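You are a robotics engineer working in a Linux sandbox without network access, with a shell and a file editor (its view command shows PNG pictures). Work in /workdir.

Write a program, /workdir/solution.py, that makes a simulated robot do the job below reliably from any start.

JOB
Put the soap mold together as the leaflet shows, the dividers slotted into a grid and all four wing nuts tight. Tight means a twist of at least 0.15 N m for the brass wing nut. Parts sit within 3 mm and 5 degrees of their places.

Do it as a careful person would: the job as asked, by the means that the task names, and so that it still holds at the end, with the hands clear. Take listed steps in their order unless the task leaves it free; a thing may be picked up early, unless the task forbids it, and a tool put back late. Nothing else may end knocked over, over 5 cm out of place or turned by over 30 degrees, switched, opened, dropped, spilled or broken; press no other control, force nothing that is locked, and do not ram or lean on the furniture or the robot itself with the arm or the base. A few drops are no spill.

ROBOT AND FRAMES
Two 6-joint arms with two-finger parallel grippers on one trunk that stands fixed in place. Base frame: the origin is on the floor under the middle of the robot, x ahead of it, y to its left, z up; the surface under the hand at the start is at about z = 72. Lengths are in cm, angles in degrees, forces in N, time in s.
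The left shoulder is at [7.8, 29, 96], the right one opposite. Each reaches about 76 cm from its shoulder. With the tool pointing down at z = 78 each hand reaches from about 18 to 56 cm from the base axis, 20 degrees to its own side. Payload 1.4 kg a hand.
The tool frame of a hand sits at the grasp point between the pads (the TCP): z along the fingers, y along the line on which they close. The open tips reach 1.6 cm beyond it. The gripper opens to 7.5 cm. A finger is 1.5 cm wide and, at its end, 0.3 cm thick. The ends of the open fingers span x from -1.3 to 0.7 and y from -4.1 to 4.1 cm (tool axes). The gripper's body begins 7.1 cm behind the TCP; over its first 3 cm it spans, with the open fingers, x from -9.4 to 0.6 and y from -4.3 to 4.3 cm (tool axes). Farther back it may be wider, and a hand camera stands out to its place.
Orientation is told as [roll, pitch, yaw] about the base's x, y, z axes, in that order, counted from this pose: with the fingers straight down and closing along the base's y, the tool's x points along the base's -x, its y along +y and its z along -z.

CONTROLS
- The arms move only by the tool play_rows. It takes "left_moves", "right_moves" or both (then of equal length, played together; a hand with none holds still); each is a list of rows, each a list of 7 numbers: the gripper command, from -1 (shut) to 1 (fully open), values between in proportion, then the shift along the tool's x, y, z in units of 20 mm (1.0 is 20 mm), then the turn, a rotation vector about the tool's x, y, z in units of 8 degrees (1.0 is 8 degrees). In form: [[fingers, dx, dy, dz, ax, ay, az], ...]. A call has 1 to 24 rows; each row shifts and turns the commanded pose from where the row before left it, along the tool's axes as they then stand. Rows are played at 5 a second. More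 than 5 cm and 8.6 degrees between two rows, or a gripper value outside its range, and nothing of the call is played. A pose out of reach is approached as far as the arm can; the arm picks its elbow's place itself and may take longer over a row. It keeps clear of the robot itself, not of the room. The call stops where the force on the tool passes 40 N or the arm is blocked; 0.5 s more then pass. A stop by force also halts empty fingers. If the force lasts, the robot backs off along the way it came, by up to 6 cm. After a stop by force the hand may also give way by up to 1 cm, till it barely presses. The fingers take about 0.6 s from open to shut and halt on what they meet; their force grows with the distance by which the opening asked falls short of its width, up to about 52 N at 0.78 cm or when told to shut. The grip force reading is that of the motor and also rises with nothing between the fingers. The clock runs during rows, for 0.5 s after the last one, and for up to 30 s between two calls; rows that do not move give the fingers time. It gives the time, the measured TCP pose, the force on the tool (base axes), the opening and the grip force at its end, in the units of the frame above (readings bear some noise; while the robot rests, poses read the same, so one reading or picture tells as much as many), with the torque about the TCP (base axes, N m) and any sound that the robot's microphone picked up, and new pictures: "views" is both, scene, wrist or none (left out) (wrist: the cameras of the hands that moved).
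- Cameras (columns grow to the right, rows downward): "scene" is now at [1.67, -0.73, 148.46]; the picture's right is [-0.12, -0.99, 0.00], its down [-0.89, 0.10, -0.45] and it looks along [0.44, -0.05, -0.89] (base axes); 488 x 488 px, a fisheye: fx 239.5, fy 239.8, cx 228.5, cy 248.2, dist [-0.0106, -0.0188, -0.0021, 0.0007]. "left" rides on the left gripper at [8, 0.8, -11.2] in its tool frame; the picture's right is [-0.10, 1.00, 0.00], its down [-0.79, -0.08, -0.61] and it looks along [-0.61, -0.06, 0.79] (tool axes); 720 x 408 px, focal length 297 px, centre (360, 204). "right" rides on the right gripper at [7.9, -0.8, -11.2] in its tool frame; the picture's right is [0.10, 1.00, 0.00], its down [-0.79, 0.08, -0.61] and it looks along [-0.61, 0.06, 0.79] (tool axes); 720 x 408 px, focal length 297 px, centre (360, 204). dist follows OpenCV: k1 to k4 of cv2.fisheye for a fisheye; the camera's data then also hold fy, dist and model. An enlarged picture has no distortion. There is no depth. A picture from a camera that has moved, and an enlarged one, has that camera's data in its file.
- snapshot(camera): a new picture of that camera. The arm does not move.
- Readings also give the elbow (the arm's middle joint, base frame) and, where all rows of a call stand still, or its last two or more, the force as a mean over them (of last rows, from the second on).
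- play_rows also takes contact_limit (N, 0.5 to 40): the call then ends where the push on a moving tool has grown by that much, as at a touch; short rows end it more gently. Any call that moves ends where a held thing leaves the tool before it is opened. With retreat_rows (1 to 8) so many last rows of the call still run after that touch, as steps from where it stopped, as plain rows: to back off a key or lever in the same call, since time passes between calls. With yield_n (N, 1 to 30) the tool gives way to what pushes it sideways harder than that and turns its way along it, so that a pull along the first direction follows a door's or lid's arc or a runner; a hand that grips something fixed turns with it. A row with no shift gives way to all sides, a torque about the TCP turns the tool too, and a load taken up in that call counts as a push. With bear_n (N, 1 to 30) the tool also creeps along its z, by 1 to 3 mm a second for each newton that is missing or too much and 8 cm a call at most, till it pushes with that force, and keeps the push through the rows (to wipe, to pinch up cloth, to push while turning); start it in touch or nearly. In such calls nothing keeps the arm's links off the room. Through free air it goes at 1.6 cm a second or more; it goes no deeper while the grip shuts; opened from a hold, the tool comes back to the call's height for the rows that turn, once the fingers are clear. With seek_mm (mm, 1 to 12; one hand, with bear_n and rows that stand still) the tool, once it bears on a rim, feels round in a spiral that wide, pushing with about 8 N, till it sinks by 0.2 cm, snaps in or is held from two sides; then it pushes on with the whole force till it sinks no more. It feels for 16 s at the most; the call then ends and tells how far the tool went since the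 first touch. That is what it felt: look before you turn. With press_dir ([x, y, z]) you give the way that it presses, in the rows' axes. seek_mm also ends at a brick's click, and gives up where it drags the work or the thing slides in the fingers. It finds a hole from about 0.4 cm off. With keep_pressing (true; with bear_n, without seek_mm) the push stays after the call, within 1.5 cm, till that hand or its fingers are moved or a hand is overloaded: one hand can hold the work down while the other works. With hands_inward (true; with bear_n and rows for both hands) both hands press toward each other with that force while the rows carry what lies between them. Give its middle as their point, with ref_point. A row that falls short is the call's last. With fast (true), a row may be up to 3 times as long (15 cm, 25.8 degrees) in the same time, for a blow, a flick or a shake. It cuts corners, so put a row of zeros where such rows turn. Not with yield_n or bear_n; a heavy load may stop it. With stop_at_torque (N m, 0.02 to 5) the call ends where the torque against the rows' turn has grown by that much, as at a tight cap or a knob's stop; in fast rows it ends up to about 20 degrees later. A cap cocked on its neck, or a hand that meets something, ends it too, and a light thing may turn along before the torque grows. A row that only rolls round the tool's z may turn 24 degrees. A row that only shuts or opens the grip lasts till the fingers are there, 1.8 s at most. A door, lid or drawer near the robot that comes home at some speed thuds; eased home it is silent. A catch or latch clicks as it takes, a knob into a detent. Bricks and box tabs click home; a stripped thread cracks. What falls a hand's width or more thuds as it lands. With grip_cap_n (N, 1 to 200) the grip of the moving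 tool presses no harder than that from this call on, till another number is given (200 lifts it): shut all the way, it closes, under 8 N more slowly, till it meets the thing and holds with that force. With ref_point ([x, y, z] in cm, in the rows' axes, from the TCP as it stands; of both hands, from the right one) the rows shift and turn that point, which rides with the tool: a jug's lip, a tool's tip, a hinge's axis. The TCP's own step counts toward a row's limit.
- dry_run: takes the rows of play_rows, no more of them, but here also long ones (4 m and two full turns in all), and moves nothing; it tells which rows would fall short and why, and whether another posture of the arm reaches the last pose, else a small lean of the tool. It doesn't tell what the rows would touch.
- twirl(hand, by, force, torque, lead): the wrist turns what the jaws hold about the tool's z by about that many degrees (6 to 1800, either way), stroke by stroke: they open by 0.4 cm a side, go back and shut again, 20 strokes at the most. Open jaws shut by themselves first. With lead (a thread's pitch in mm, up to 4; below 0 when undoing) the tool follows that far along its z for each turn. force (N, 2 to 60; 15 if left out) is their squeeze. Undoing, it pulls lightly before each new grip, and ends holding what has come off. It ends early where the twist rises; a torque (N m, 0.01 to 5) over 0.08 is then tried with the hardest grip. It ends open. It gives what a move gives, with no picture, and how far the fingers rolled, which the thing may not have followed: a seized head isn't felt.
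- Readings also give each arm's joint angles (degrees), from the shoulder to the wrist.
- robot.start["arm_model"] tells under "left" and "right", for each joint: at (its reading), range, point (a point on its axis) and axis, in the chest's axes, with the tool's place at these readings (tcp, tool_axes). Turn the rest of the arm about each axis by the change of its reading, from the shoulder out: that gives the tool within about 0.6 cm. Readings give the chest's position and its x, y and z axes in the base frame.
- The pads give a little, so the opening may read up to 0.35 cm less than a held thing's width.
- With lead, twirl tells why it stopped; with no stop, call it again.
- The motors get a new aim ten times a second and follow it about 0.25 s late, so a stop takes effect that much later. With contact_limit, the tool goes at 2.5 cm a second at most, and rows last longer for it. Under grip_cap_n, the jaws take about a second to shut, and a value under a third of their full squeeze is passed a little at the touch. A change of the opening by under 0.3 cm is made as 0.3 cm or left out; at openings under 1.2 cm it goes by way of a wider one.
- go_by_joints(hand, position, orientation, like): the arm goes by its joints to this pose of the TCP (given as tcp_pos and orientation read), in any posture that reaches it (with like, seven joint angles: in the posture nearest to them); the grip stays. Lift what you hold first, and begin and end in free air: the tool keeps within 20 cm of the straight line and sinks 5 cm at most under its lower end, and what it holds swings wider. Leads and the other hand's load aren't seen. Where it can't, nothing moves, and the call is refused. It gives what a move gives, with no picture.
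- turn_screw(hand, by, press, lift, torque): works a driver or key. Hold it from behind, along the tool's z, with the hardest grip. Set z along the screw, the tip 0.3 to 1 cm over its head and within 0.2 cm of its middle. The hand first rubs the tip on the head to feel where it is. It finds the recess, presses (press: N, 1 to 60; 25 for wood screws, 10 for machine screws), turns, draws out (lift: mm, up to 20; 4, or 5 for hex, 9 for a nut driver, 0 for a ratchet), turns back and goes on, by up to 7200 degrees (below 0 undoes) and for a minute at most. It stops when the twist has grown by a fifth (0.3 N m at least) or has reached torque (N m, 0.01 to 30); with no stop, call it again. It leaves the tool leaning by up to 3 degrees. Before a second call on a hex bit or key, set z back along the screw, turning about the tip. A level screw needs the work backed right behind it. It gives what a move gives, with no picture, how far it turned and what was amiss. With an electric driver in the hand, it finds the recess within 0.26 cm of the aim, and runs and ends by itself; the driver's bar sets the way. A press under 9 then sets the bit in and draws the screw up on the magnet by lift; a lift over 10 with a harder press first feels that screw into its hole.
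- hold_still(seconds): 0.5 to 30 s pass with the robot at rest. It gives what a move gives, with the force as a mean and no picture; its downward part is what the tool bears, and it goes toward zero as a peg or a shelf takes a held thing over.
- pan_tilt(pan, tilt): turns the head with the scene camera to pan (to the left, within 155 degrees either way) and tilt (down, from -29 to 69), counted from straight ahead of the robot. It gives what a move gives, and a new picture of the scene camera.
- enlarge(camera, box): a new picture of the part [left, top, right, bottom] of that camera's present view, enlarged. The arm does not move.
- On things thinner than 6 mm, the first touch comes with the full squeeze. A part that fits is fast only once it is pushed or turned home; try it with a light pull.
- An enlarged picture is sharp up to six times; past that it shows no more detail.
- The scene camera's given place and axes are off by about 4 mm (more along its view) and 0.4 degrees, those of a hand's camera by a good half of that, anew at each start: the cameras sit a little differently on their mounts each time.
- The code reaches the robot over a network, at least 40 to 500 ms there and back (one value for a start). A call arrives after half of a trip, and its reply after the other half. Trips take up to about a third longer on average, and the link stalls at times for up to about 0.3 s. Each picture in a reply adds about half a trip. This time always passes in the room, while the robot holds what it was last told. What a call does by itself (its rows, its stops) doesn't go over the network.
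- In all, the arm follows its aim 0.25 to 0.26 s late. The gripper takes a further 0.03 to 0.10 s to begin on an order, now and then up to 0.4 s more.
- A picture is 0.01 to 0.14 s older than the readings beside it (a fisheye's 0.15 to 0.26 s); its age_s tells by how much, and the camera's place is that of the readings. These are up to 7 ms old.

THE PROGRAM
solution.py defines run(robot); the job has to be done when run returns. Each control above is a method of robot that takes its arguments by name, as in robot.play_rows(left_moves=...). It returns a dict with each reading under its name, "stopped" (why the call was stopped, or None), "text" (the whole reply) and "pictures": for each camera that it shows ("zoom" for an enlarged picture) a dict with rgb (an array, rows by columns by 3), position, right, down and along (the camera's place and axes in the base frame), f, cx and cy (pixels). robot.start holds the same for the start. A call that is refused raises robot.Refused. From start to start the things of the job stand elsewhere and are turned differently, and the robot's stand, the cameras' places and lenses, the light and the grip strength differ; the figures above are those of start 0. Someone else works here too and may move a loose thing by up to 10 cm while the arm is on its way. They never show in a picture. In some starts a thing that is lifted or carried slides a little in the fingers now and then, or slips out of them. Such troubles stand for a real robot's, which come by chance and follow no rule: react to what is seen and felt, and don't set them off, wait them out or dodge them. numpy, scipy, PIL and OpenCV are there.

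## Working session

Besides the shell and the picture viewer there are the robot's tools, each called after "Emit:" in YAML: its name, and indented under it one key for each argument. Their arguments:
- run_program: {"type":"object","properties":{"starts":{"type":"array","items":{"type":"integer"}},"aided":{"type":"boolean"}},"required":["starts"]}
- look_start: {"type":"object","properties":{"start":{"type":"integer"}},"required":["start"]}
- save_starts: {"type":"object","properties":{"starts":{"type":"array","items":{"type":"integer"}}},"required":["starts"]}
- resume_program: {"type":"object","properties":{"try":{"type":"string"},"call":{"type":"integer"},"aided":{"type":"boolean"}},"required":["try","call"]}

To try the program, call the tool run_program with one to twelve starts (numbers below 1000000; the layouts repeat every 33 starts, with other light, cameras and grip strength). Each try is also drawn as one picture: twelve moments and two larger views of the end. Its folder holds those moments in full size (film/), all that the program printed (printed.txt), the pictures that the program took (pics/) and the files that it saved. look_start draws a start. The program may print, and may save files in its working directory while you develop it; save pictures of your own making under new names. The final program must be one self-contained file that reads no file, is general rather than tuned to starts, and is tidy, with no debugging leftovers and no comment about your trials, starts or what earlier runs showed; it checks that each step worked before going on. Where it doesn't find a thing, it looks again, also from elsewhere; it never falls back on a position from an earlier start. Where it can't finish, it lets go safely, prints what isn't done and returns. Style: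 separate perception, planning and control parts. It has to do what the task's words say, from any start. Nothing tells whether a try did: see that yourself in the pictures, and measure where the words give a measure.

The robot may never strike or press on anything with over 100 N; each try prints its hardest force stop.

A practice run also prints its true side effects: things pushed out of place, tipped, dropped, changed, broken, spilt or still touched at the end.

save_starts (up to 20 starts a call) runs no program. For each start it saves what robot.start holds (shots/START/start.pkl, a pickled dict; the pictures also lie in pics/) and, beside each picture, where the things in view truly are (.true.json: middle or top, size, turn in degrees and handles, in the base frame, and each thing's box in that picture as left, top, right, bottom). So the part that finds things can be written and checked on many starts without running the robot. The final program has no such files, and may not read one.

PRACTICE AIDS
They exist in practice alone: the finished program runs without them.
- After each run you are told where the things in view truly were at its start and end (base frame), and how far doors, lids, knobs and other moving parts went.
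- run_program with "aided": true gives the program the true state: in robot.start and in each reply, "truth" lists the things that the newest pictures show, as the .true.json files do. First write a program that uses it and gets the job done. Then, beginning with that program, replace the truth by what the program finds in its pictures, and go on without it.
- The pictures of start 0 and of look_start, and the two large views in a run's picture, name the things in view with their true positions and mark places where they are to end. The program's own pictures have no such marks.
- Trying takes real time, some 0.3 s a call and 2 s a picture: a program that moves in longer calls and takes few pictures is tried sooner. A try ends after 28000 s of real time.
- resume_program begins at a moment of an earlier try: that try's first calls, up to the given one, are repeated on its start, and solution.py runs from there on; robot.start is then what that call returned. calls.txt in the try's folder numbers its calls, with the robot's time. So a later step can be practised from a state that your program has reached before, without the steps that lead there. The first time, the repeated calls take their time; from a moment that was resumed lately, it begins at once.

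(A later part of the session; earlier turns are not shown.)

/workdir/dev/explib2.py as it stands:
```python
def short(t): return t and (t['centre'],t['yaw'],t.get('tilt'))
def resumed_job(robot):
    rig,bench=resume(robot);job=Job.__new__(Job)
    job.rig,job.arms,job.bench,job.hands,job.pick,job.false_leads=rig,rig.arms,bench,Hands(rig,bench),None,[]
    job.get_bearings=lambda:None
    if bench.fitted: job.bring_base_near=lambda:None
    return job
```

```bash
cd /workdir; ls; ls dev dev/src; wc -l dev/src/*; cat dev/mk.sh; ls runs | tail -20
```

```text
__pycache__
dev
pics
runs
shots
solution.py
start0
dev:
calls.py
e1.py
e10.py
e11.py
e12.py
e13.py
e14.py
e15.py
e16.py
e17.py
e18.py
e19.py
e2.py
e20.py
e21.py
e22.py
e23.py
e3.py
e4.py
e5.py
e6.py
e7.py
e8.py
e9.py
ed.py
explib.py
explib2.py
kin.py
layouts.pkl
lib.py
mk.sh
mont.py
p.py
plot.py
rig.py
src
t1.py
t1.txt
t10.py
t11.py
t12.py
t13.py
t14.py
t15.py
t16.py
t17.py
t18.py
t19.py
t2.py
t20.py
t21.py
t22.py
t23.py
t24.py
t25.py
t26.py
t27.py
t28.py
t29.py
t3.py
t30.py
t31.py
t32.py
t33.py
t34.py
t35.py
t36.py
t37.py
t38.py
t39.py
t4.py
t5.py
t6.py
t7.py
t8.py
t9.py
tr.sh

dev/src:
a_geometry.py
b_models.py
c_vision.py
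c_vision2.py
d_arm.py
e_plan.py
f_control.py
g_calib.py
h_skills.py
i_job.py
   118 dev/src/a_geometry.py
   205 dev/src/b_models.py
   347 dev/src/c_vision.py
   321 dev/src/c_vision2.py
   150 dev/src/d_arm.py
   570 dev/src/e_plan.py
   262 dev/src/f_control.py
    67 dev/src/g_calib.py
   526 dev/src/h_skills.py
   261 dev/src/i_job.py
  2827 total
#!/bin/sh
# usage: mk.sh eN [state.pkl ...]
cd /workdir; E=$1; shift; cat dev/src/*.py dev/rig.py > solution.py
python3 -c "
import base64,sys,pickle,zlib
print('import base64,zlib\nSTATES=pickle.loads(zlib.decompress(base64.b64decode(%r)))'%base64.b64encode(zlib.compress(pickle.dumps([pickle.load(open(f,'rb')) for f in sys.argv[1:]]))))" "$@" >> solution.py
cat dev/explib2.py dev/$E.py >> solution.py; python3 -m py_compile solution.py
025_start0
025_start11
025_start3
026_start11
027_start0
027_start11
027_start7
027_start9
028_start7
029_start7
030_start0
030_start10
030_start11
030_start3
030_start7
030_start9
031_start7
032_start7
033_start7
034_start7
```

```bash
cd /workdir/dev/src; cat a_geometry* b_models*
```

```text
"""Assembles the soap mold with two soft arms, steered by the cameras.

Parts of this file: geometry, part models, perception, arm model, planning, control, the job.
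Lengths are in cm; angles are in radians unless a name or a comment says degrees.
"""
import collections
import itertools

import cv2
import numpy as np
from scipy import ndimage
from scipy.optimize import least_squares
from scipy.spatial import ConvexHull
from scipy.spatial.transform import Rotation

# ======================================================================================
# Geometry
# ======================================================================================

X, Y, Z = np.eye(3)
DEG = np.pi / 180
TOOL_DOWN = np.diag([-1.0, 1.0, -1.0])


class Trouble(Exception):
    """A step did not work out."""


def unit(v):
    v = np.asarray(v, float)
    return v / np.maximum(np.linalg.norm(v, axis=-1, keepdims=True), 1e-12)


def length(v):
    return float(np.linalg.norm(v))


def wrap(angle):
    return (angle + np.pi) % (2 * np.pi) - np.pi


def turn(vector):
    """The rotation matrix of a rotation vector."""
    return cv2.Rodrigues(np.array(vector, float))[0]


def turn_of(rotation):
    """The rotation vector of a rotation matrix."""
    return Rotation.from_matrix(rotation).as_rotvec()


def frame(position=(0, 0, 0), rotation=None):
    pose = np.eye(4)
    pose[:3, 3] = position
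    if rotation is not None:
        pose[:3, :3] = rotation
    return pose


def flat(x, y, z, yaw=0.0):
    return frame((x, y, z), turn(Z * yaw))


def inverse(pose):
    return frame(-pose[:3, :3].T @ pose[:3, 3], pose[:3, :3].T)


def apply(pose, points):
    return np.asarray(points, float) @ pose[:3, :3].T + pose[:3, 3]


def carried(poses, points):
    """Points in the axes of many poses."""
    return points @ np.swapaxes(poses[..., :3, :3], -1, -2) + poses[..., None, :3, 3]


def yaw_of(pose):
    return float(np.arctan2(pose[1, 0], pose[0, 0]))


def shifted(pose, shift):
    return frame(pose[:3, 3] + shift, pose[:3, :3])


def twisted(pose, twist, pivot):
    """The pose after a shift twist[:3] and a turn twist[3:] about the pivot."""
    rotation = turn(twist[3:])
    return frame(pivot + rotation @ (pose[:3, 3] - pivot) + twist[:3], rotation @ pose[:3, :3])


def twist_between(start, end):
    return np.r_[end[:3, 3] - start[:3, 3], turn_of(end[:3, :3] @ start[:3, :3].T)]


def blend(start, end, share):
    return twisted(start, twist_between(start, end) * share, start[:3, 3])


def angle_between(a, b):
    return float(np.arccos(np.clip(unit(a) @ unit(b), -1, 1)))


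def tool_rotation(degrees):
    """The tool's axes for [roll, pitch, yaw] as the robot tells them."""
    return Rotation.from_euler("xyz", degrees, degrees=True).as_matrix() @ TOOL_DOWN


def tool_degrees(rotation):
    return Rotation.from_matrix(rotation @ TOOL_DOWN).as_euler("xyz", degrees=True)


def tool_axes(approach, closing):
    """The tool's axes with z along approach and y as near to closing as can be."""
    z = unit(approach)
    y = unit(closing - z * (closing @ z))
    return np.column_stack([np.cross(y, z), y, z])


# ======================================================================================
# Models of the kit and of the gripper, as unions of convex solids
# ======================================================================================

TABLE_Z = 72.0
PLATE = np.array([20.9, 28.9, 2.4])
STUD_X, STUD_Y, STUD_TOP = 8.6, 11.3, 9.65
WALL_HEIGHT, DIVIDER_HEIGHT, BAR_HEIGHT = 5.0, 4.4, 1.2
NUT_SEAT = PLATE[2] + WALL_HEIGHT + BAR_HEIGHT
HOLE_SIDE = 0.3                       # a long wall's holes lie this far behind its middle
WHITE_PLACES = (-2.467, 2.467)
GREEN_PLACES = (-6.48, -2.16, 2.16, 6.48)
RACK_PITCH, RACK_FLOOR = 4.2, 0.8
HUB, HUB_HEIGHT, WING_SPAN = 1.5, 1.07, 3.4   # a nut's hub and wings

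TABLE, PINE, OAK, RACK, DARK, GREEN, WHITE, SHEET, LINER, BRASS, STEEL, HOLE, FINGER, ROBOT, UNKNOWN = range(15)


class Solid:
    """The convex hull of some corners: its face planes and its edges.

    A decal is a thin patch that shows only its upper (1) or lower (-1) outline.
    """

    def __init__(self, corners, material, decal=0):
        corners = np.array(corners, float)
        hull = ConvexHull(corners)
        _, first, face = np.unique(hull.equations.round(4) + 0.0, axis=0, return_index=True,
                                   return_inverse=True)
        self.corners, self.material = corners[hull.vertices], material
        self.planes = hull.equations[first]
        self.edges = []
        for i, j in zip(*np.nonzero(hull.neighbors > np.arange(len(face))[:, None])):
            normals = self.planes[face[[i, hull.neighbors[i, j]]], :3]
            if normals[0] @ normals[1] < 0.9999 and not (decal and (decal * normals[:, 2]).max() < 0.5):
                self.edges.append((*corners[np.delete(hull.simplices[i], j)], *normals))


def box(x, y, z, material, decal=0):
    return Solid(list(itertools.product(x, y, z)), material, decal)


def slab(outline, y, material):
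    """An outline in x and z, drawn out along y."""
    return Solid([(x, side, z) for x, z in outline for side in y], material)


def round_solid(x, y, rings, material, decal=0, sides=12):
    """A body of revolution about an upright axis, from (height, radius) pairs."""
    angles = (np.arange(sides) + 0.5) * 2 * np.pi / sides
    grow = 2 / (1 + np.cos(np.pi / sides))
    return Solid([(x + grow * r * np.cos(a), y + grow * r * np.sin(a), z)
                  for z, r in rings for a in angles], material, decal)


def panel(x0, x1, z0, z1, cuts):
    """A rectangle with its corners cut: bottom left, bottom right, top right, top left."""
    a, b, c, d = cuts
    return [(x0, z0 + a), (x0 + a, z0), (x1 - b, z0), (x1, z0 + b),
            (x1, z1 - c), (x1 - c, z1), (x0 + d, z1), (x0, z1 - d)]


def both(half):
    return (-half, half)


class Shape:
    """Solids, with points spread along their edges for matching against pictures.

    On edges that are shorter than a length, the points count for more.
    """

    def __init__(self, solids, spacing=0.2, short=0.01):
        self.solids = solids
        rows = []
        for solid in solids:
            for a, b, n1, n2 in solid.edges:
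                stress = np.clip(short / length(b - a), 1, 4)
                count = max(1, int(round(length(b - a) / spacing * stress)))
                for i in range(count):
                    rows.append(np.r_[a + (b - a) * (i + 0.5) / count, unit(b - a), n1, n2,
                                      length(b - a) / count * stress, (i * 0.618034 + len(rows) * 1e-9) % 1])
        rows = np.array(rows)
        self.points, self.tangents = rows[:, 0:3], rows[:, 3:6]
        self.normals1, self.normals2 = rows[:, 6:9], rows[:, 9:12]
        self.spacing, self.rank = rows[:, 12], rows[:, 13]
        self.crease = (self.normals1 * self.normals2).sum(1) < 0.8
        corners = np.vstack([solid.corners for solid in solids])
        self.low, self.high = corners.min(0), corners.max(0)
        self.corners = np.array(list(itertools.product(*zip(self.low, self.high))))


def base_shape():
    top = PLATE[2]
    solids = [box(both(PLATE[0] / 2), both(PLATE[1] / 2), (0.25, top), OAK),
              box(both(6.53), both(10.03), (top, top + 0.01), LINER, decal=1)]
    for x, y in itertools.product(both(STUD_X), both(STUD_Y)):
        solids.append(round_solid(x, y, [(top, 0.32), (STUD_TOP - 0.15, 0.32), (STUD_TOP, 0.2)], STEEL))
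    return Shape(solids)


def long_wall_shape():
    h, cut, near, far = WALL_HEIGHT / 2, 0.12, STUD_Y - 0.74, STUD_Y + 0.74
    solids = [box(both(13.4), (-0.6, 1.1), both(h), PINE),
              slab(panel(-near, near, -h, h, [cut] * 4), (-1.1, -0.6), PINE),
              slab(panel(far, 13.4, -h, h, [cut, 0, 0, cut]), (-1.1, -0.6), PINE),
              slab(panel(-13.4, -far, -h, h, [0, cut, cut, 0]), (-1.1, -0.6), PINE)]
    solids += [round_solid(x, HOLE_SIDE, [(h, 0.33), (h + 0.01, 0.33)], HOLE, decal=1)
               for x in both(STUD_Y)]
    return Shape(solids)


def short_wall_shape():
    h, cut, lead = WALL_HEIGHT / 2, 0.3, 0.1
    near, far = WHITE_PLACES[1] - 0.25, WHITE_PLACES[1] + 0.25
    return Shape([slab(panel(-7.65, 7.65, -h, h, [cut] * 4), (-0.18, 0.7), PINE),
                  slab(panel(-near, near, -h, h, [lead] * 4), (-0.7, -0.18), PINE),
                  slab(panel(far, 7.65, -h, h, [lead, cut, cut, lead]), (-0.7, -0.18), PINE),
                  slab(panel(-7.65, -far, -h, h, [cut, lead, lead, cut]), (-0.7, -0.18), PINE)])


def divider_shape(half, slots, up, material):
    """A divider whose slots open upward (up = 1) or downward (up = -1)."""
    h, cut, lead = DIVIDER_HEIGHT / 2, 0.25, 0.2
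    stops = [-half] + [x + side for x in slots for side in both(0.24)] + [half]
    outlines = [panel(-half, half, -h, -0.05, [cut, cut, 0, 0])]
    outlines += [panel(a, b, -0.05, h, [0, 0, cut if b == half else lead, cut if a == -half else lead])
                 for a, b in zip(stops[::2], stops[1::2])]
    return Shape([slab([(x, up * z) for x, z in outline], both(0.2), material) for outline in outlines], short=1.6)


def bar_shape():
    h = BAR_HEIGHT / 2
    return Shape([box(both(9.9), both(1.0), both(h), DARK)]
                 + [round_solid(x, 0, [(h, 0.33), (h + 0.01, 0.33)], HOLE, decal=1)
                    for x in both(STUD_X)])


def nut_shape():
    """The origin is the middle of the hub's underside; the wings spread along x and rise along z."""
    wing = [(0.7, 0.3), (1.5, 0.7), (WING_SPAN / 2, 1.53), (1.33, 1.9), (0.62, 1.03)]
    return Shape([round_solid(0, 0, [(0, HUB / 2), (0.95, HUB / 2), (HUB_HEIGHT, 0.63)], BRASS, sides=16),
                  round_solid(0, 0, [(HUB_HEIGHT, 0.33), (HUB_HEIGHT + 0.01, 0.33)], UNKNOWN, decal=1),
                  round_solid(0, 0, [(-0.01, 0.39), (0, 0.39)], UNKNOWN, decal=-1)]
                 + [slab([(side * x, z) for x, z in wing], both(0.15), BRASS) for side in both(1)],
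                 spacing=0.1)


def rack_shape(half_x, half_y, rail_x):
    """A divider holder; its dividers run along x."""
    return Shape([box(both(half_x), both(half_y), (0, RACK_FLOOR), RACK)]
                 + [box((x - 0.6, x + 0.6), both(half_y), (RACK_FLOOR, 2.0), RACK) for x in both(rail_x)])


SHAPES = {
    "base": base_shape(),
    "long wall": long_wall_shape(),
    "short wall": short_wall_shape(),
    "white divider": divider_shape(10.9, GREEN_PLACES, 1, WHITE),
    "green divider": divider_shape(7.1, WHITE_PLACES, -1, GREEN),
    "bar": bar_shape(),
    "nut": nut_shape(),
    "white rack": rack_shape(9.0, 4.2, 7.9),
    "green rack": rack_shape(5.2, 8.4, 4.1),
    "leaflet": Shape([slab([(0, 0), (0, 0.4), (14.0, 26.5), (14.5, 26.3)], both(21.0), SHEET)], spacing=0.5),
}


FINGER_TIP = np.array([0.1, 0.0, 1.55])
FINGER_SECTIONS = [(1.55, -0.52, 0.24), (-1.14, -2.52, 0.72), (-3.9, -4.24, 1.87), (-6.3, -9.0, 2.6)]


def finger_shape(side, material, sections):
    """A finger in tool axes, with its pad at y = 0, from sections of (z, least x, thickness)."""
    return Shape([Solid([(x, side * y, z) for z, back, thick in pair for x in (back, 0.7) for y in (0, thick)],
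                        material) for pair in zip(sections, sections[1:])])


FINGERS = {side: finger_shape(side, ROBOT, FINGER_SECTIONS) for side in both(1)}
PALM = Shape([box((-9.4, 0.7), both(4.3), (-10.1, -6.3), ROBOT),
              round_solid(-4.4, 0, [(-19.5, 3.2), (-10.1, 3.2)], ROBOT)], spacing=1.0)
CAMERA_STICK = Shape([box((6.3, 9.6), both(2.2), (-13.5, -9.9), ROBOT),
                      box((0.0, 7.0), both(1.5), (-14.0, -11.0), ROBOT)], spacing=1.0)
ARM_LINKS = [Shape([round_solid(0, 0, [(-4.5, radius), (span + 4.5, radius)], ROBOT, sides=8)], spacing=5.0)
             for span, radius in ((26.4, 5.0), (25.2, 6.0), (7.4, 4.8))]


class Body:
    """A thing in the room with its believed pose."""

    def __init__(self, kind, pose, shape=None):
        self.kind, self.pose = kind, pose
        self.shape = shape or SHAPES[kind]
        self.setbacks = []                # the arms and grasps with which handling it has failed

    @property
    def position(self):
        return self.pose[:3, 3]


def gripper_bodies(tool, width):
    return [Body("robot", tool @ frame((0, side * width / 2, 0)), FINGERS[side]) for side in both(1)] \
        + [Body("robot", tool, PALM)]
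```

```bash
cd /workdir/dev/src; cat c_vision.py
```

```text
# ======================================================================================
# Perception: fitting the models' edges to pictures
# ======================================================================================

# A material's look on an upward face: log brightness, log(red / green), log(blue / green).
# The last number is the share of its colour that it keeps in deep shade.
LOOKS = np.array([
    [3.95, -0.28, 0.20, 0.0],   # TABLE
    [4.85, 0.30, -0.48, 0.6],   # PINE
    [4.35, 0.40, -0.50, 0.5],   # OAK
    [3.95, 0.28, -0.38, 0.2],   # RACK
    [3.70, 0.25, -0.12, 0.2],   # DARK
    [4.55, -0.32, -0.24, 0.4],  # GREEN
    [5.25, 0.04, -0.04, 0.0],   # WHITE
    [5.05, 0.05, -0.05, 0.0],   # SHEET
    [4.50, 0.07, -0.08, 0.0],   # LINER
    [4.20, 0.38, -0.58, 0.3],   # BRASS
    [4.20, 0.10, -0.08, 0.0],   # STEEL
    [3.30, 0.30, -0.30, 0.0],   # HOLE
    [3.60, 0.00, 0.05, 0.0],    # FINGER
    [4.00, 0.00, 0.05, 0.0],    # ROBOT
    [4.30, 0.00, 0.00, 0.0],    # UNKNOWN
])
SIDE_SHADE = 0.35            # how much darker an upright face is
BRIGHTNESS_WEIGHT = 0.5


def colour_miss(looks, expected):
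    """How far measured colours are from all that a material can show in light and shade."""
    colour, seen = expected[..., 1:3], looks[..., 1:]
    share = (seen * colour).sum(-1) / ((colour ** 2).sum(-1) + 1e-6)
    return np.linalg.norm(seen - colour * np.clip(share, expected[..., 3], 1.6)[..., None], axis=-1)


def told_pose(picture):
    axes = np.column_stack([picture["right"], picture["down"], picture["along"]])
    return frame(picture["position"], Rotation.from_matrix(axes).as_matrix())


class View:
    """One picture with its camera. The pose's columns are the picture's right, down and along."""

    def __init__(self, picture, pose=None, blockers=(), veils=(), tint=(0, 0, 0)):
        self.picture, self.rgb = picture, picture["rgb"].astype(np.float32)
        self.told = told_pose(picture)
        self.pose = self.told.copy() if pose is None else pose
        self.f, self.centre = picture["f"], np.array([picture["cx"], picture["cy"]]) - 0.5
        self.size = np.array(self.rgb.shape[1::-1])
        self._blockers = [(b.shape, inverse(self.pose) @ b.pose) for b in blockers]
        self._veils = [(b.shape, inverse(self.pose) @ b.pose) for b in veils]
        logs = np.log(cv2.GaussianBlur(self.rgb, (0, 0), 0.7) + 12)
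        self.looks = np.dstack([logs.mean(2), logs[..., 0] - logs[..., 1], logs[..., 2] - logs[..., 1]])
        self.looks -= np.float32(tint)

    @property
    def eye(self):
        return self.pose[:3, 3]

    @property
    def blockers(self):
        """The robot's own parts, which keep their place in the picture."""
        return [Body("robot", self.pose @ pose, shape) for shape, pose in self._blockers]

    @property
    def veils(self):
        """Parts of the robot that are only roughly known: what lies behind them may or may not show."""
        return [Body("robot", self.pose @ pose, shape) for shape, pose in self._veils]

    def project(self, points):
        """Pixels and depths of points."""
        local = (points - self.eye) @ self.pose[:3, :3]
        depth = local[..., 2]
        return self.centre + self.f * local[..., :2] / np.maximum(depth, 1e-3)[..., None], depth

    def rays(self, pixels):
        """Directions through pixels, scaled to a depth of one."""
        plane = (np.asarray(pixels, float) - self.centre) / self.f
        return np.concatenate([plane, np.ones_like(plane[..., :1])], -1) @ self.pose[:3, :3].T

    def on_level(self, pixels, z):
        rays = self.rays(pixels)
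        return self.eye + rays * ((z - self.eye[2]) / rays[..., 2])[..., None]

    def inside(self, pixels, margin=0):
        return ((pixels >= margin) & (pixels <= self.size - 1 - margin)).all(-1)

    def sample(self, image, pixels):
        grid = pixels.reshape(len(pixels), -1, 2).astype(np.float32)
        values = cv2.remap(image, grid, None, cv2.INTER_LINEAR, borderMode=cv2.BORDER_REPLICATE)
        return values.reshape(pixels.shape[:-1] + image.shape[2:])

    def covers(self, corners, pixels):
        """Which pixels lie within the picture of these corners' bounds."""
        spots, depth = self.project(corners)
        if depth.min() < 0.5:
            return np.full(len(pixels), depth.max() > 0.5)
        return ((pixels >= spots.min(0)) & (pixels <= spots.max(0))).all(1)

    def cast(self, pixels, bodies):
        """What each pixel should show: depth, number of the body (-1 for none), material, normal."""
        rays = self.rays(pixels)
        downward = rays[:, 2] < -0.05
        depth = np.where(downward, (TABLE_Z - self.eye[2]) / np.minimum(rays[:, 2], -0.05), 1e4)
        spot = self.eye + rays * depth[:, None]
        on_table = downward & (spot[:, 0] > 12) & (spot[:, 0] < 90) & (np.abs(spot[:, 1]) < 70)
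        material = np.where(on_table, TABLE, UNKNOWN)
        owner, normal = np.full(len(pixels), -1), np.tile(Z, (len(pixels), 1))
        for number, body in enumerate(bodies):
            near = np.nonzero(self.covers(apply(body.pose, body.shape.corners), pixels))[0]
            if not len(near):
                continue
            eye, local = apply(inverse(body.pose), self.eye), rays[near] @ body.pose[:3, :3]
            for solid in body.shape.solids:
                some = np.nonzero(self.covers(apply(body.pose, solid.corners), pixels[near]))[0]
                if not len(some):
                    continue
                rate = local[some] @ solid.planes[:, :3].T
                rate[np.abs(rate) < 1e-9] = 1e-9
                cross = -(solid.planes[:, :3] @ eye + solid.planes[:, 3]) / rate
                entries = np.where(rate < 0, cross, -np.inf)
                entry, leave = entries.max(1), np.where(rate > 0, cross, np.inf).min(1)
                hit = (entry < leave) & (entry > 0) & (entry < depth[near[some]] - 1e-6)
                index = near[some[hit]]
                depth[index], owner[index], material[index] = entry[hit], number, solid.material
                normal[index] = solid.planes[entries[hit].argmax(1), :3] @ body.pose[:3, :3].T
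        return depth, owner, material, normal


def tint_of(views, things):
    """A camera's colour cast, from what its views show of the upward faces of known things."""
    materials, looks = [], []
    for view in views:
        pixels = 3.0 + 6 * np.argwhere(np.ones(view.size // 6))
        _, _, material, normal = view.cast(pixels, things + view.blockers + view.veils)
        materials.append(np.where(normal[:, 2] > 0.9, material, UNKNOWN))
        looks.append(view.sample(view.looks, pixels[:, None])[:, 0])
    materials, looks = np.concatenate(materials), np.concatenate(looks)
    casts = [np.median(looks[materials == m], 0) - LOOKS[m, :3] for m in (TABLE, PINE, OAK, RACK, DARK, GREEN)
             if (materials == m).sum() > 10]
    return np.median(casts, 0) * (0, 1, 1)


def set_poses(movers, poses):
    for mover, pose in zip(movers, poses):
        mover.pose = pose


class Freedom:
    """A way in which bodies or views may be off together: spread holds one-sigma twists as columns."""

    def __init__(self, movers, pivot, spread):
        self.movers, self.pivot, self.spread = list(movers), np.array(pivot, float), spread
        self.state = np.zeros(spread.shape[1])

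    def step(self, change):
        twist = self.spread @ change
        for mover in self.movers:
            mover.pose = twisted(mover.pose, twist, self.pivot)
        self.pivot = self.pivot + twist[:3]
        self.state = self.state + change


def spread_of(shift, degrees, axes=np.eye(3)):
    """One-sigma twists: shifts along the axes and turns about them; zeros are left out."""
    spread = np.zeros((6, 6))
    spread[:3, :3] = axes * np.broadcast_to(shift, 3)
    spread[3:, 3:] = axes * np.broadcast_to(degrees, 3) * DEG
    return spread[:, np.abs(spread).sum(0) > 0]


def sliding(bodies, shift, degrees):
    """The freedom of things that stand on the table."""
    return Freedom(bodies, np.mean([b.position for b in bodies], 0),
                   spread_of((shift, shift, 0), (0, 0, degrees)))


class Edges:
    """The model edges that one view should show, and how well each offset across them fits."""

    def __init__(self, view, targets, scenery, gap):
        self.view = view
        bodies = list(targets) + [b for b in scenery if b not in targets] + view.blockers
        found = [self._facing(body, gap) for body in targets]
        self.owner = np.concatenate([np.full(len(f[0]), i) for i, f in enumerate(found)])
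        self.points, self.pixels, self.across, self.depth = (np.concatenate(c) for c in zip(*found))
        count = len(self.owner)
        probes = np.concatenate([self.pixels + side * self.across for side in (-1.2, 1.2, -0.05, 0.05)])
        depth, owner, material, normal = (a.reshape(4, count, *a.shape[1:]) for a in view.cast(probes, bodies))
        hidden = depth[2:].min(0) < self.depth - 0.12
        same = (material[0] == material[1]) & ((normal[0] * normal[1]).sum(1) > 0.9) \
            & (np.abs(depth[0] - depth[1]) < 0.3 + 6 * self.depth / view.f)
        keep = ~hidden & ~same & (owner[:2] == self.owner).any(0) & (material[:2] != ROBOT).all(0)
        self.materials = material[:2]
        self.expected = LOOKS[material[:2]]
        self.expected[..., 0] -= SIDE_SHADE * (1 - np.clip(normal[:2, :, 2], 0, 1))
        self.materials, self.expected = self.materials[:, keep], self.expected[:, keep]
        for name in ("owner", "points", "pixels", "across", "depth"):
            setattr(self, name, getattr(self, name)[keep])
        self.veiled = view.cast(self.pixels, view.veils)[1] >= 0

    def _facing(self, body, gap):
        """Points on a body's outline and on its creases that face the camera, about gap pixels apart."""
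        shape, view = body.shape, self.view
        sight = apply(inverse(body.pose), view.eye) - shape.points
        front1, front2 = (sight * shape.normals1).sum(1) > 0, (sight * shape.normals2).sum(1) > 0
        keep = np.nonzero((front1 != front2) | (front1 & shape.crease))[0]
        points = apply(body.pose, shape.points[keep])
        pixels, depth = view.project(points)
        along = (view.project(points + 0.01 * shape.tangents[keep] @ body.pose[:3, :3].T)[0] - pixels) / 0.01
        apart = np.linalg.norm(along, axis=1) * shape.spacing[keep]
        good = (depth > 2) & view.inside(pixels, 4) & (shape.rank[keep] < apart / gap) & (apart > 0.3)
        return points[good], pixels[good], unit(along[good])[:, ::-1] * (1, -1), depth[good]

    def rates(self, targets, freedom):
        """Pixels by which each point moves across its edge for one sigma of a freedom."""
        view = self.view
        sign = np.array([body in freedom.movers for body in targets], float)[self.owner] \
            - (view in freedom.movers)
        back = -(self.across * (self.pixels - view.centre)).sum(1) / view.f
        pull = np.column_stack([self.across, back]) @ view.pose[:3, :3].T * (view.f / self.depth)[:, None]
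        return np.hstack([pull, np.cross(self.points - freedom.pivot, pull)]) @ freedom.spread * sign[:, None]

    def _profile(self, image, offsets):
        line = self.pixels[:, None] + self.across[:, None] * offsets[..., None]
        along = self.across[:, None, ::-1] * (1.2, -1.2)
        return sum(self.view.sample(image, line + k * along) for k in (-1, 0, 1)) / 3

    def scores(self, reach):
        """For whole-pixel offsets within reach: how much the picture there looks like this edge."""
        looks = self._profile(self.view.looks, np.arange(-reach - 2.0, reach + 3)[None])
        sides = np.stack([looks[:, :-4], looks[:, 4:]])
        weights = np.array([BRIGHTNESS_WEIGHT, 1, 1])
        step = (looks[:, 3:-1] + looks[:, 4:] - looks[:, :-4] - looks[:, 1:-3]) * weights / 2
        wanted = ((self.expected[1] - self.expected[0])[:, :3] * weights)[:, None]
        size = np.linalg.norm(wanted, axis=2)
        known = self.materials != UNKNOWN
        signed = (known.all(0) & (self.materials[0] != self.materials[1]))[:, None] & (size > 0.15)
        hue = wanted * (0, 1, 1)
        along = np.maximum((step * wanted).sum(2) / np.maximum(size, 0.1),
                           (step * hue).sum(2) / np.maximum(np.linalg.norm(hue, axis=2), 0.3))
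        self.contrast = np.maximum(np.where(signed, along, 0.7 * np.linalg.norm(step, axis=2)), 0)
        strength = self.contrast ** 2 / (self.contrast ** 2 + (0.2 * np.clip(size, 0.25, 0.8)) ** 2)
        slack = 0.15 + 0.1 * size + 0.15 * np.isin(self.materials, (STEEL, WHITE, HOLE))[..., None]
        miss = (colour_miss(sides, self.expected[:, :, None]) / slack) ** 2
        return strength * np.exp(-0.5 * (miss * known[..., None]).sum(0))

    def sharpen(self, offsets):
        """Moves whole-pixel offsets onto the steepest change of colour."""
        steps = np.arange(-3, 3.01, 0.5)
        colours = self._profile(self.view.rgb, offsets[:, None] + steps)
        way = unit(colours[:, 9:11].mean(1) - colours[:, 2:4].mean(1))
        slope = np.maximum(np.einsum("nsc,nc->ns", colours[:, 2:] - colours[:, :-2], way), 0)
        slope = np.maximum(slope - 0.3 * slope[:, 3:8].max(1, keepdims=True), 0) + 1e-6
        centre = np.zeros(len(offsets))
        for _ in range(3):
            weight = slope * np.exp(-0.5 * ((steps[1:-1] - centre[:, None]) / 1.3) ** 2)
            centre = (weight * steps[1:-1]).sum(1) / weight.sum(1)
        return offsets + centre


class Match:
    """The outcome of a fit: how well each body's edges are borne out, and what doubt is left."""

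    def __init__(self, targets, seen, agreement, freedoms, covariance):
        self.targets, self.agreement = targets, agreement
        self.owner = np.concatenate([np.zeros(0, int)] + [edges.owner for edges in seen])
        self.veiled = np.concatenate([np.zeros(0, bool)] + [edges.veiled for edges in seen])
        self.freedoms, self.covariance = freedoms, covariance

    def _of(self, bodies):
        return np.isin(self.owner, [self.targets.index(b) for b in bodies or self.targets])

    def expected(self, *bodies):
        """How many edge points should show."""
        return float(np.where(self.veiled, self.agreement, 1)[self._of(bodies)].sum())

    def support(self, *bodies):
        return float(self.agreement[self._of(bodies)].sum())

    def quality(self, *bodies):
        return self.support(*bodies) / (self.expected(*bodies) + 3)

    def doubt(self, mover, point, against=None):
        """The standard deviation of a mover's point along x, y and z, against another mover's."""
        rates = np.hstack([
            (f.spread[:3] + np.cross(f.spread[3:].T, point - f.pivot).T)
            * ((mover in f.movers) - (against in f.movers)) for f in self.freedoms])
        return np.sqrt(np.diag(rates @ self.covariance @ rates.T))


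def search_freedoms(scores, rates, state, reach, random):
    """The step that puts most edge points on likely edges, by a narrowing random search."""
    if len(scores) > 500:
        some = random.choice(len(scores), 500, replace=False)
        scores, rates = scores[some], rates[some]
    rows = np.arange(len(scores)) * scores.shape[1]
    mean, root = -state, np.eye(len(state))
    for _ in range(9):
        blur = max(0.3 * np.median(np.linalg.norm(rates @ root, axis=1)), 0.8)
        field = ndimage.gaussian_filter1d(ndimage.maximum_filter1d(scores, 2 * int(blur / 2) + 1, axis=1),
                                          blur * 0.7, axis=1, mode="constant")
        field[:, [0, -1]] = field.mean(1, keepdims=True)
        steps = mean + random.standard_normal((700, len(state))) @ root.T
        offsets = np.clip(np.rint(steps @ rates.T + reach), 0, 2 * reach).astype(np.intp)
        worth = field.ravel()[offsets + rows].mean(1) - 0.002 * ((steps + state) ** 2).sum(1)
        best = steps[np.argsort(-worth)[:35]]
        mean = best[:12].mean(0)
        root = np.linalg.cholesky(0.75 * (best - mean).T @ (best - mean) / 35 + 0.25 * root @ root.T
                                  + 1e-9 * np.eye(len(state)))
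    return mean


def fit(views, targets, freedoms, scenery=(), searches=1, gap=6.0):
    """Moves bodies and views within their freedoms till the targets' edges lie on the pictures' edges."""
    random = np.random.default_rng(1)
    splits = np.cumsum([len(f.state) for f in freedoms])[:-1]
    match = Match(targets, [], np.zeros(0), freedoms, np.eye(sum(len(f.state) for f in freedoms)))
    for stage in range(searches + 2):
        seen = [e for e in (Edges(view, targets, scenery, gap) for view in views) if len(e.owner)]
        if not seen:
            break
        state = np.concatenate([f.state for f in freedoms])
        rates = np.vstack([np.hstack([e.rates(targets, f) for f in freedoms]) for e in seen])
        reach = 5
        if stage < searches:
            reach = int(np.clip(2.5 * np.percentile(np.linalg.norm(rates, axis=1), 80) + 3, 6, 70))
        scores = np.vstack([e.scores(reach) for e in seen])
        step = search_freedoms(scores, rates, state, reach, random) if stage < searches else 0 * state
        contrast = np.vstack([e.contrast for e in seen])
        peaks = scores * (contrast >= ndimage.maximum_filter1d(contrast, 3, axis=1))
        bounds = np.cumsum([len(e.owner) for e in seen])[:-1]
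        for width in (2.5, 1.5, 1.0) if stage <= searches else (1.2, 0.8):
            apart = np.arange(-reach, reach + 1) - (rates @ step)[:, None]
            pick = (peaks / (1 + (apart / width) ** 2)).argmax(1)
            worth = peaks[np.arange(len(pick)), pick]
            offsets = np.concatenate([e.sharpen(o) for e, o in zip(seen, np.split(pick - reach, bounds))])
            for _ in range(4):
                agreement = worth / (1 + ((offsets - rates @ step) / width) ** 2) ** 2
                information = rates.T @ (rates * agreement[:, None]) + np.eye(len(state))
                step = np.linalg.solve(information, rates.T @ (agreement * offsets) - state)
        for freedom, change in zip(freedoms, np.split(step, splits)):
            freedom.step(change)
        agreement = worth / (1 + ((offsets - rates @ step) / 1.3) ** 4)
        match = Match(targets, seen, agreement, freedoms, np.linalg.inv(information))
    return match
```

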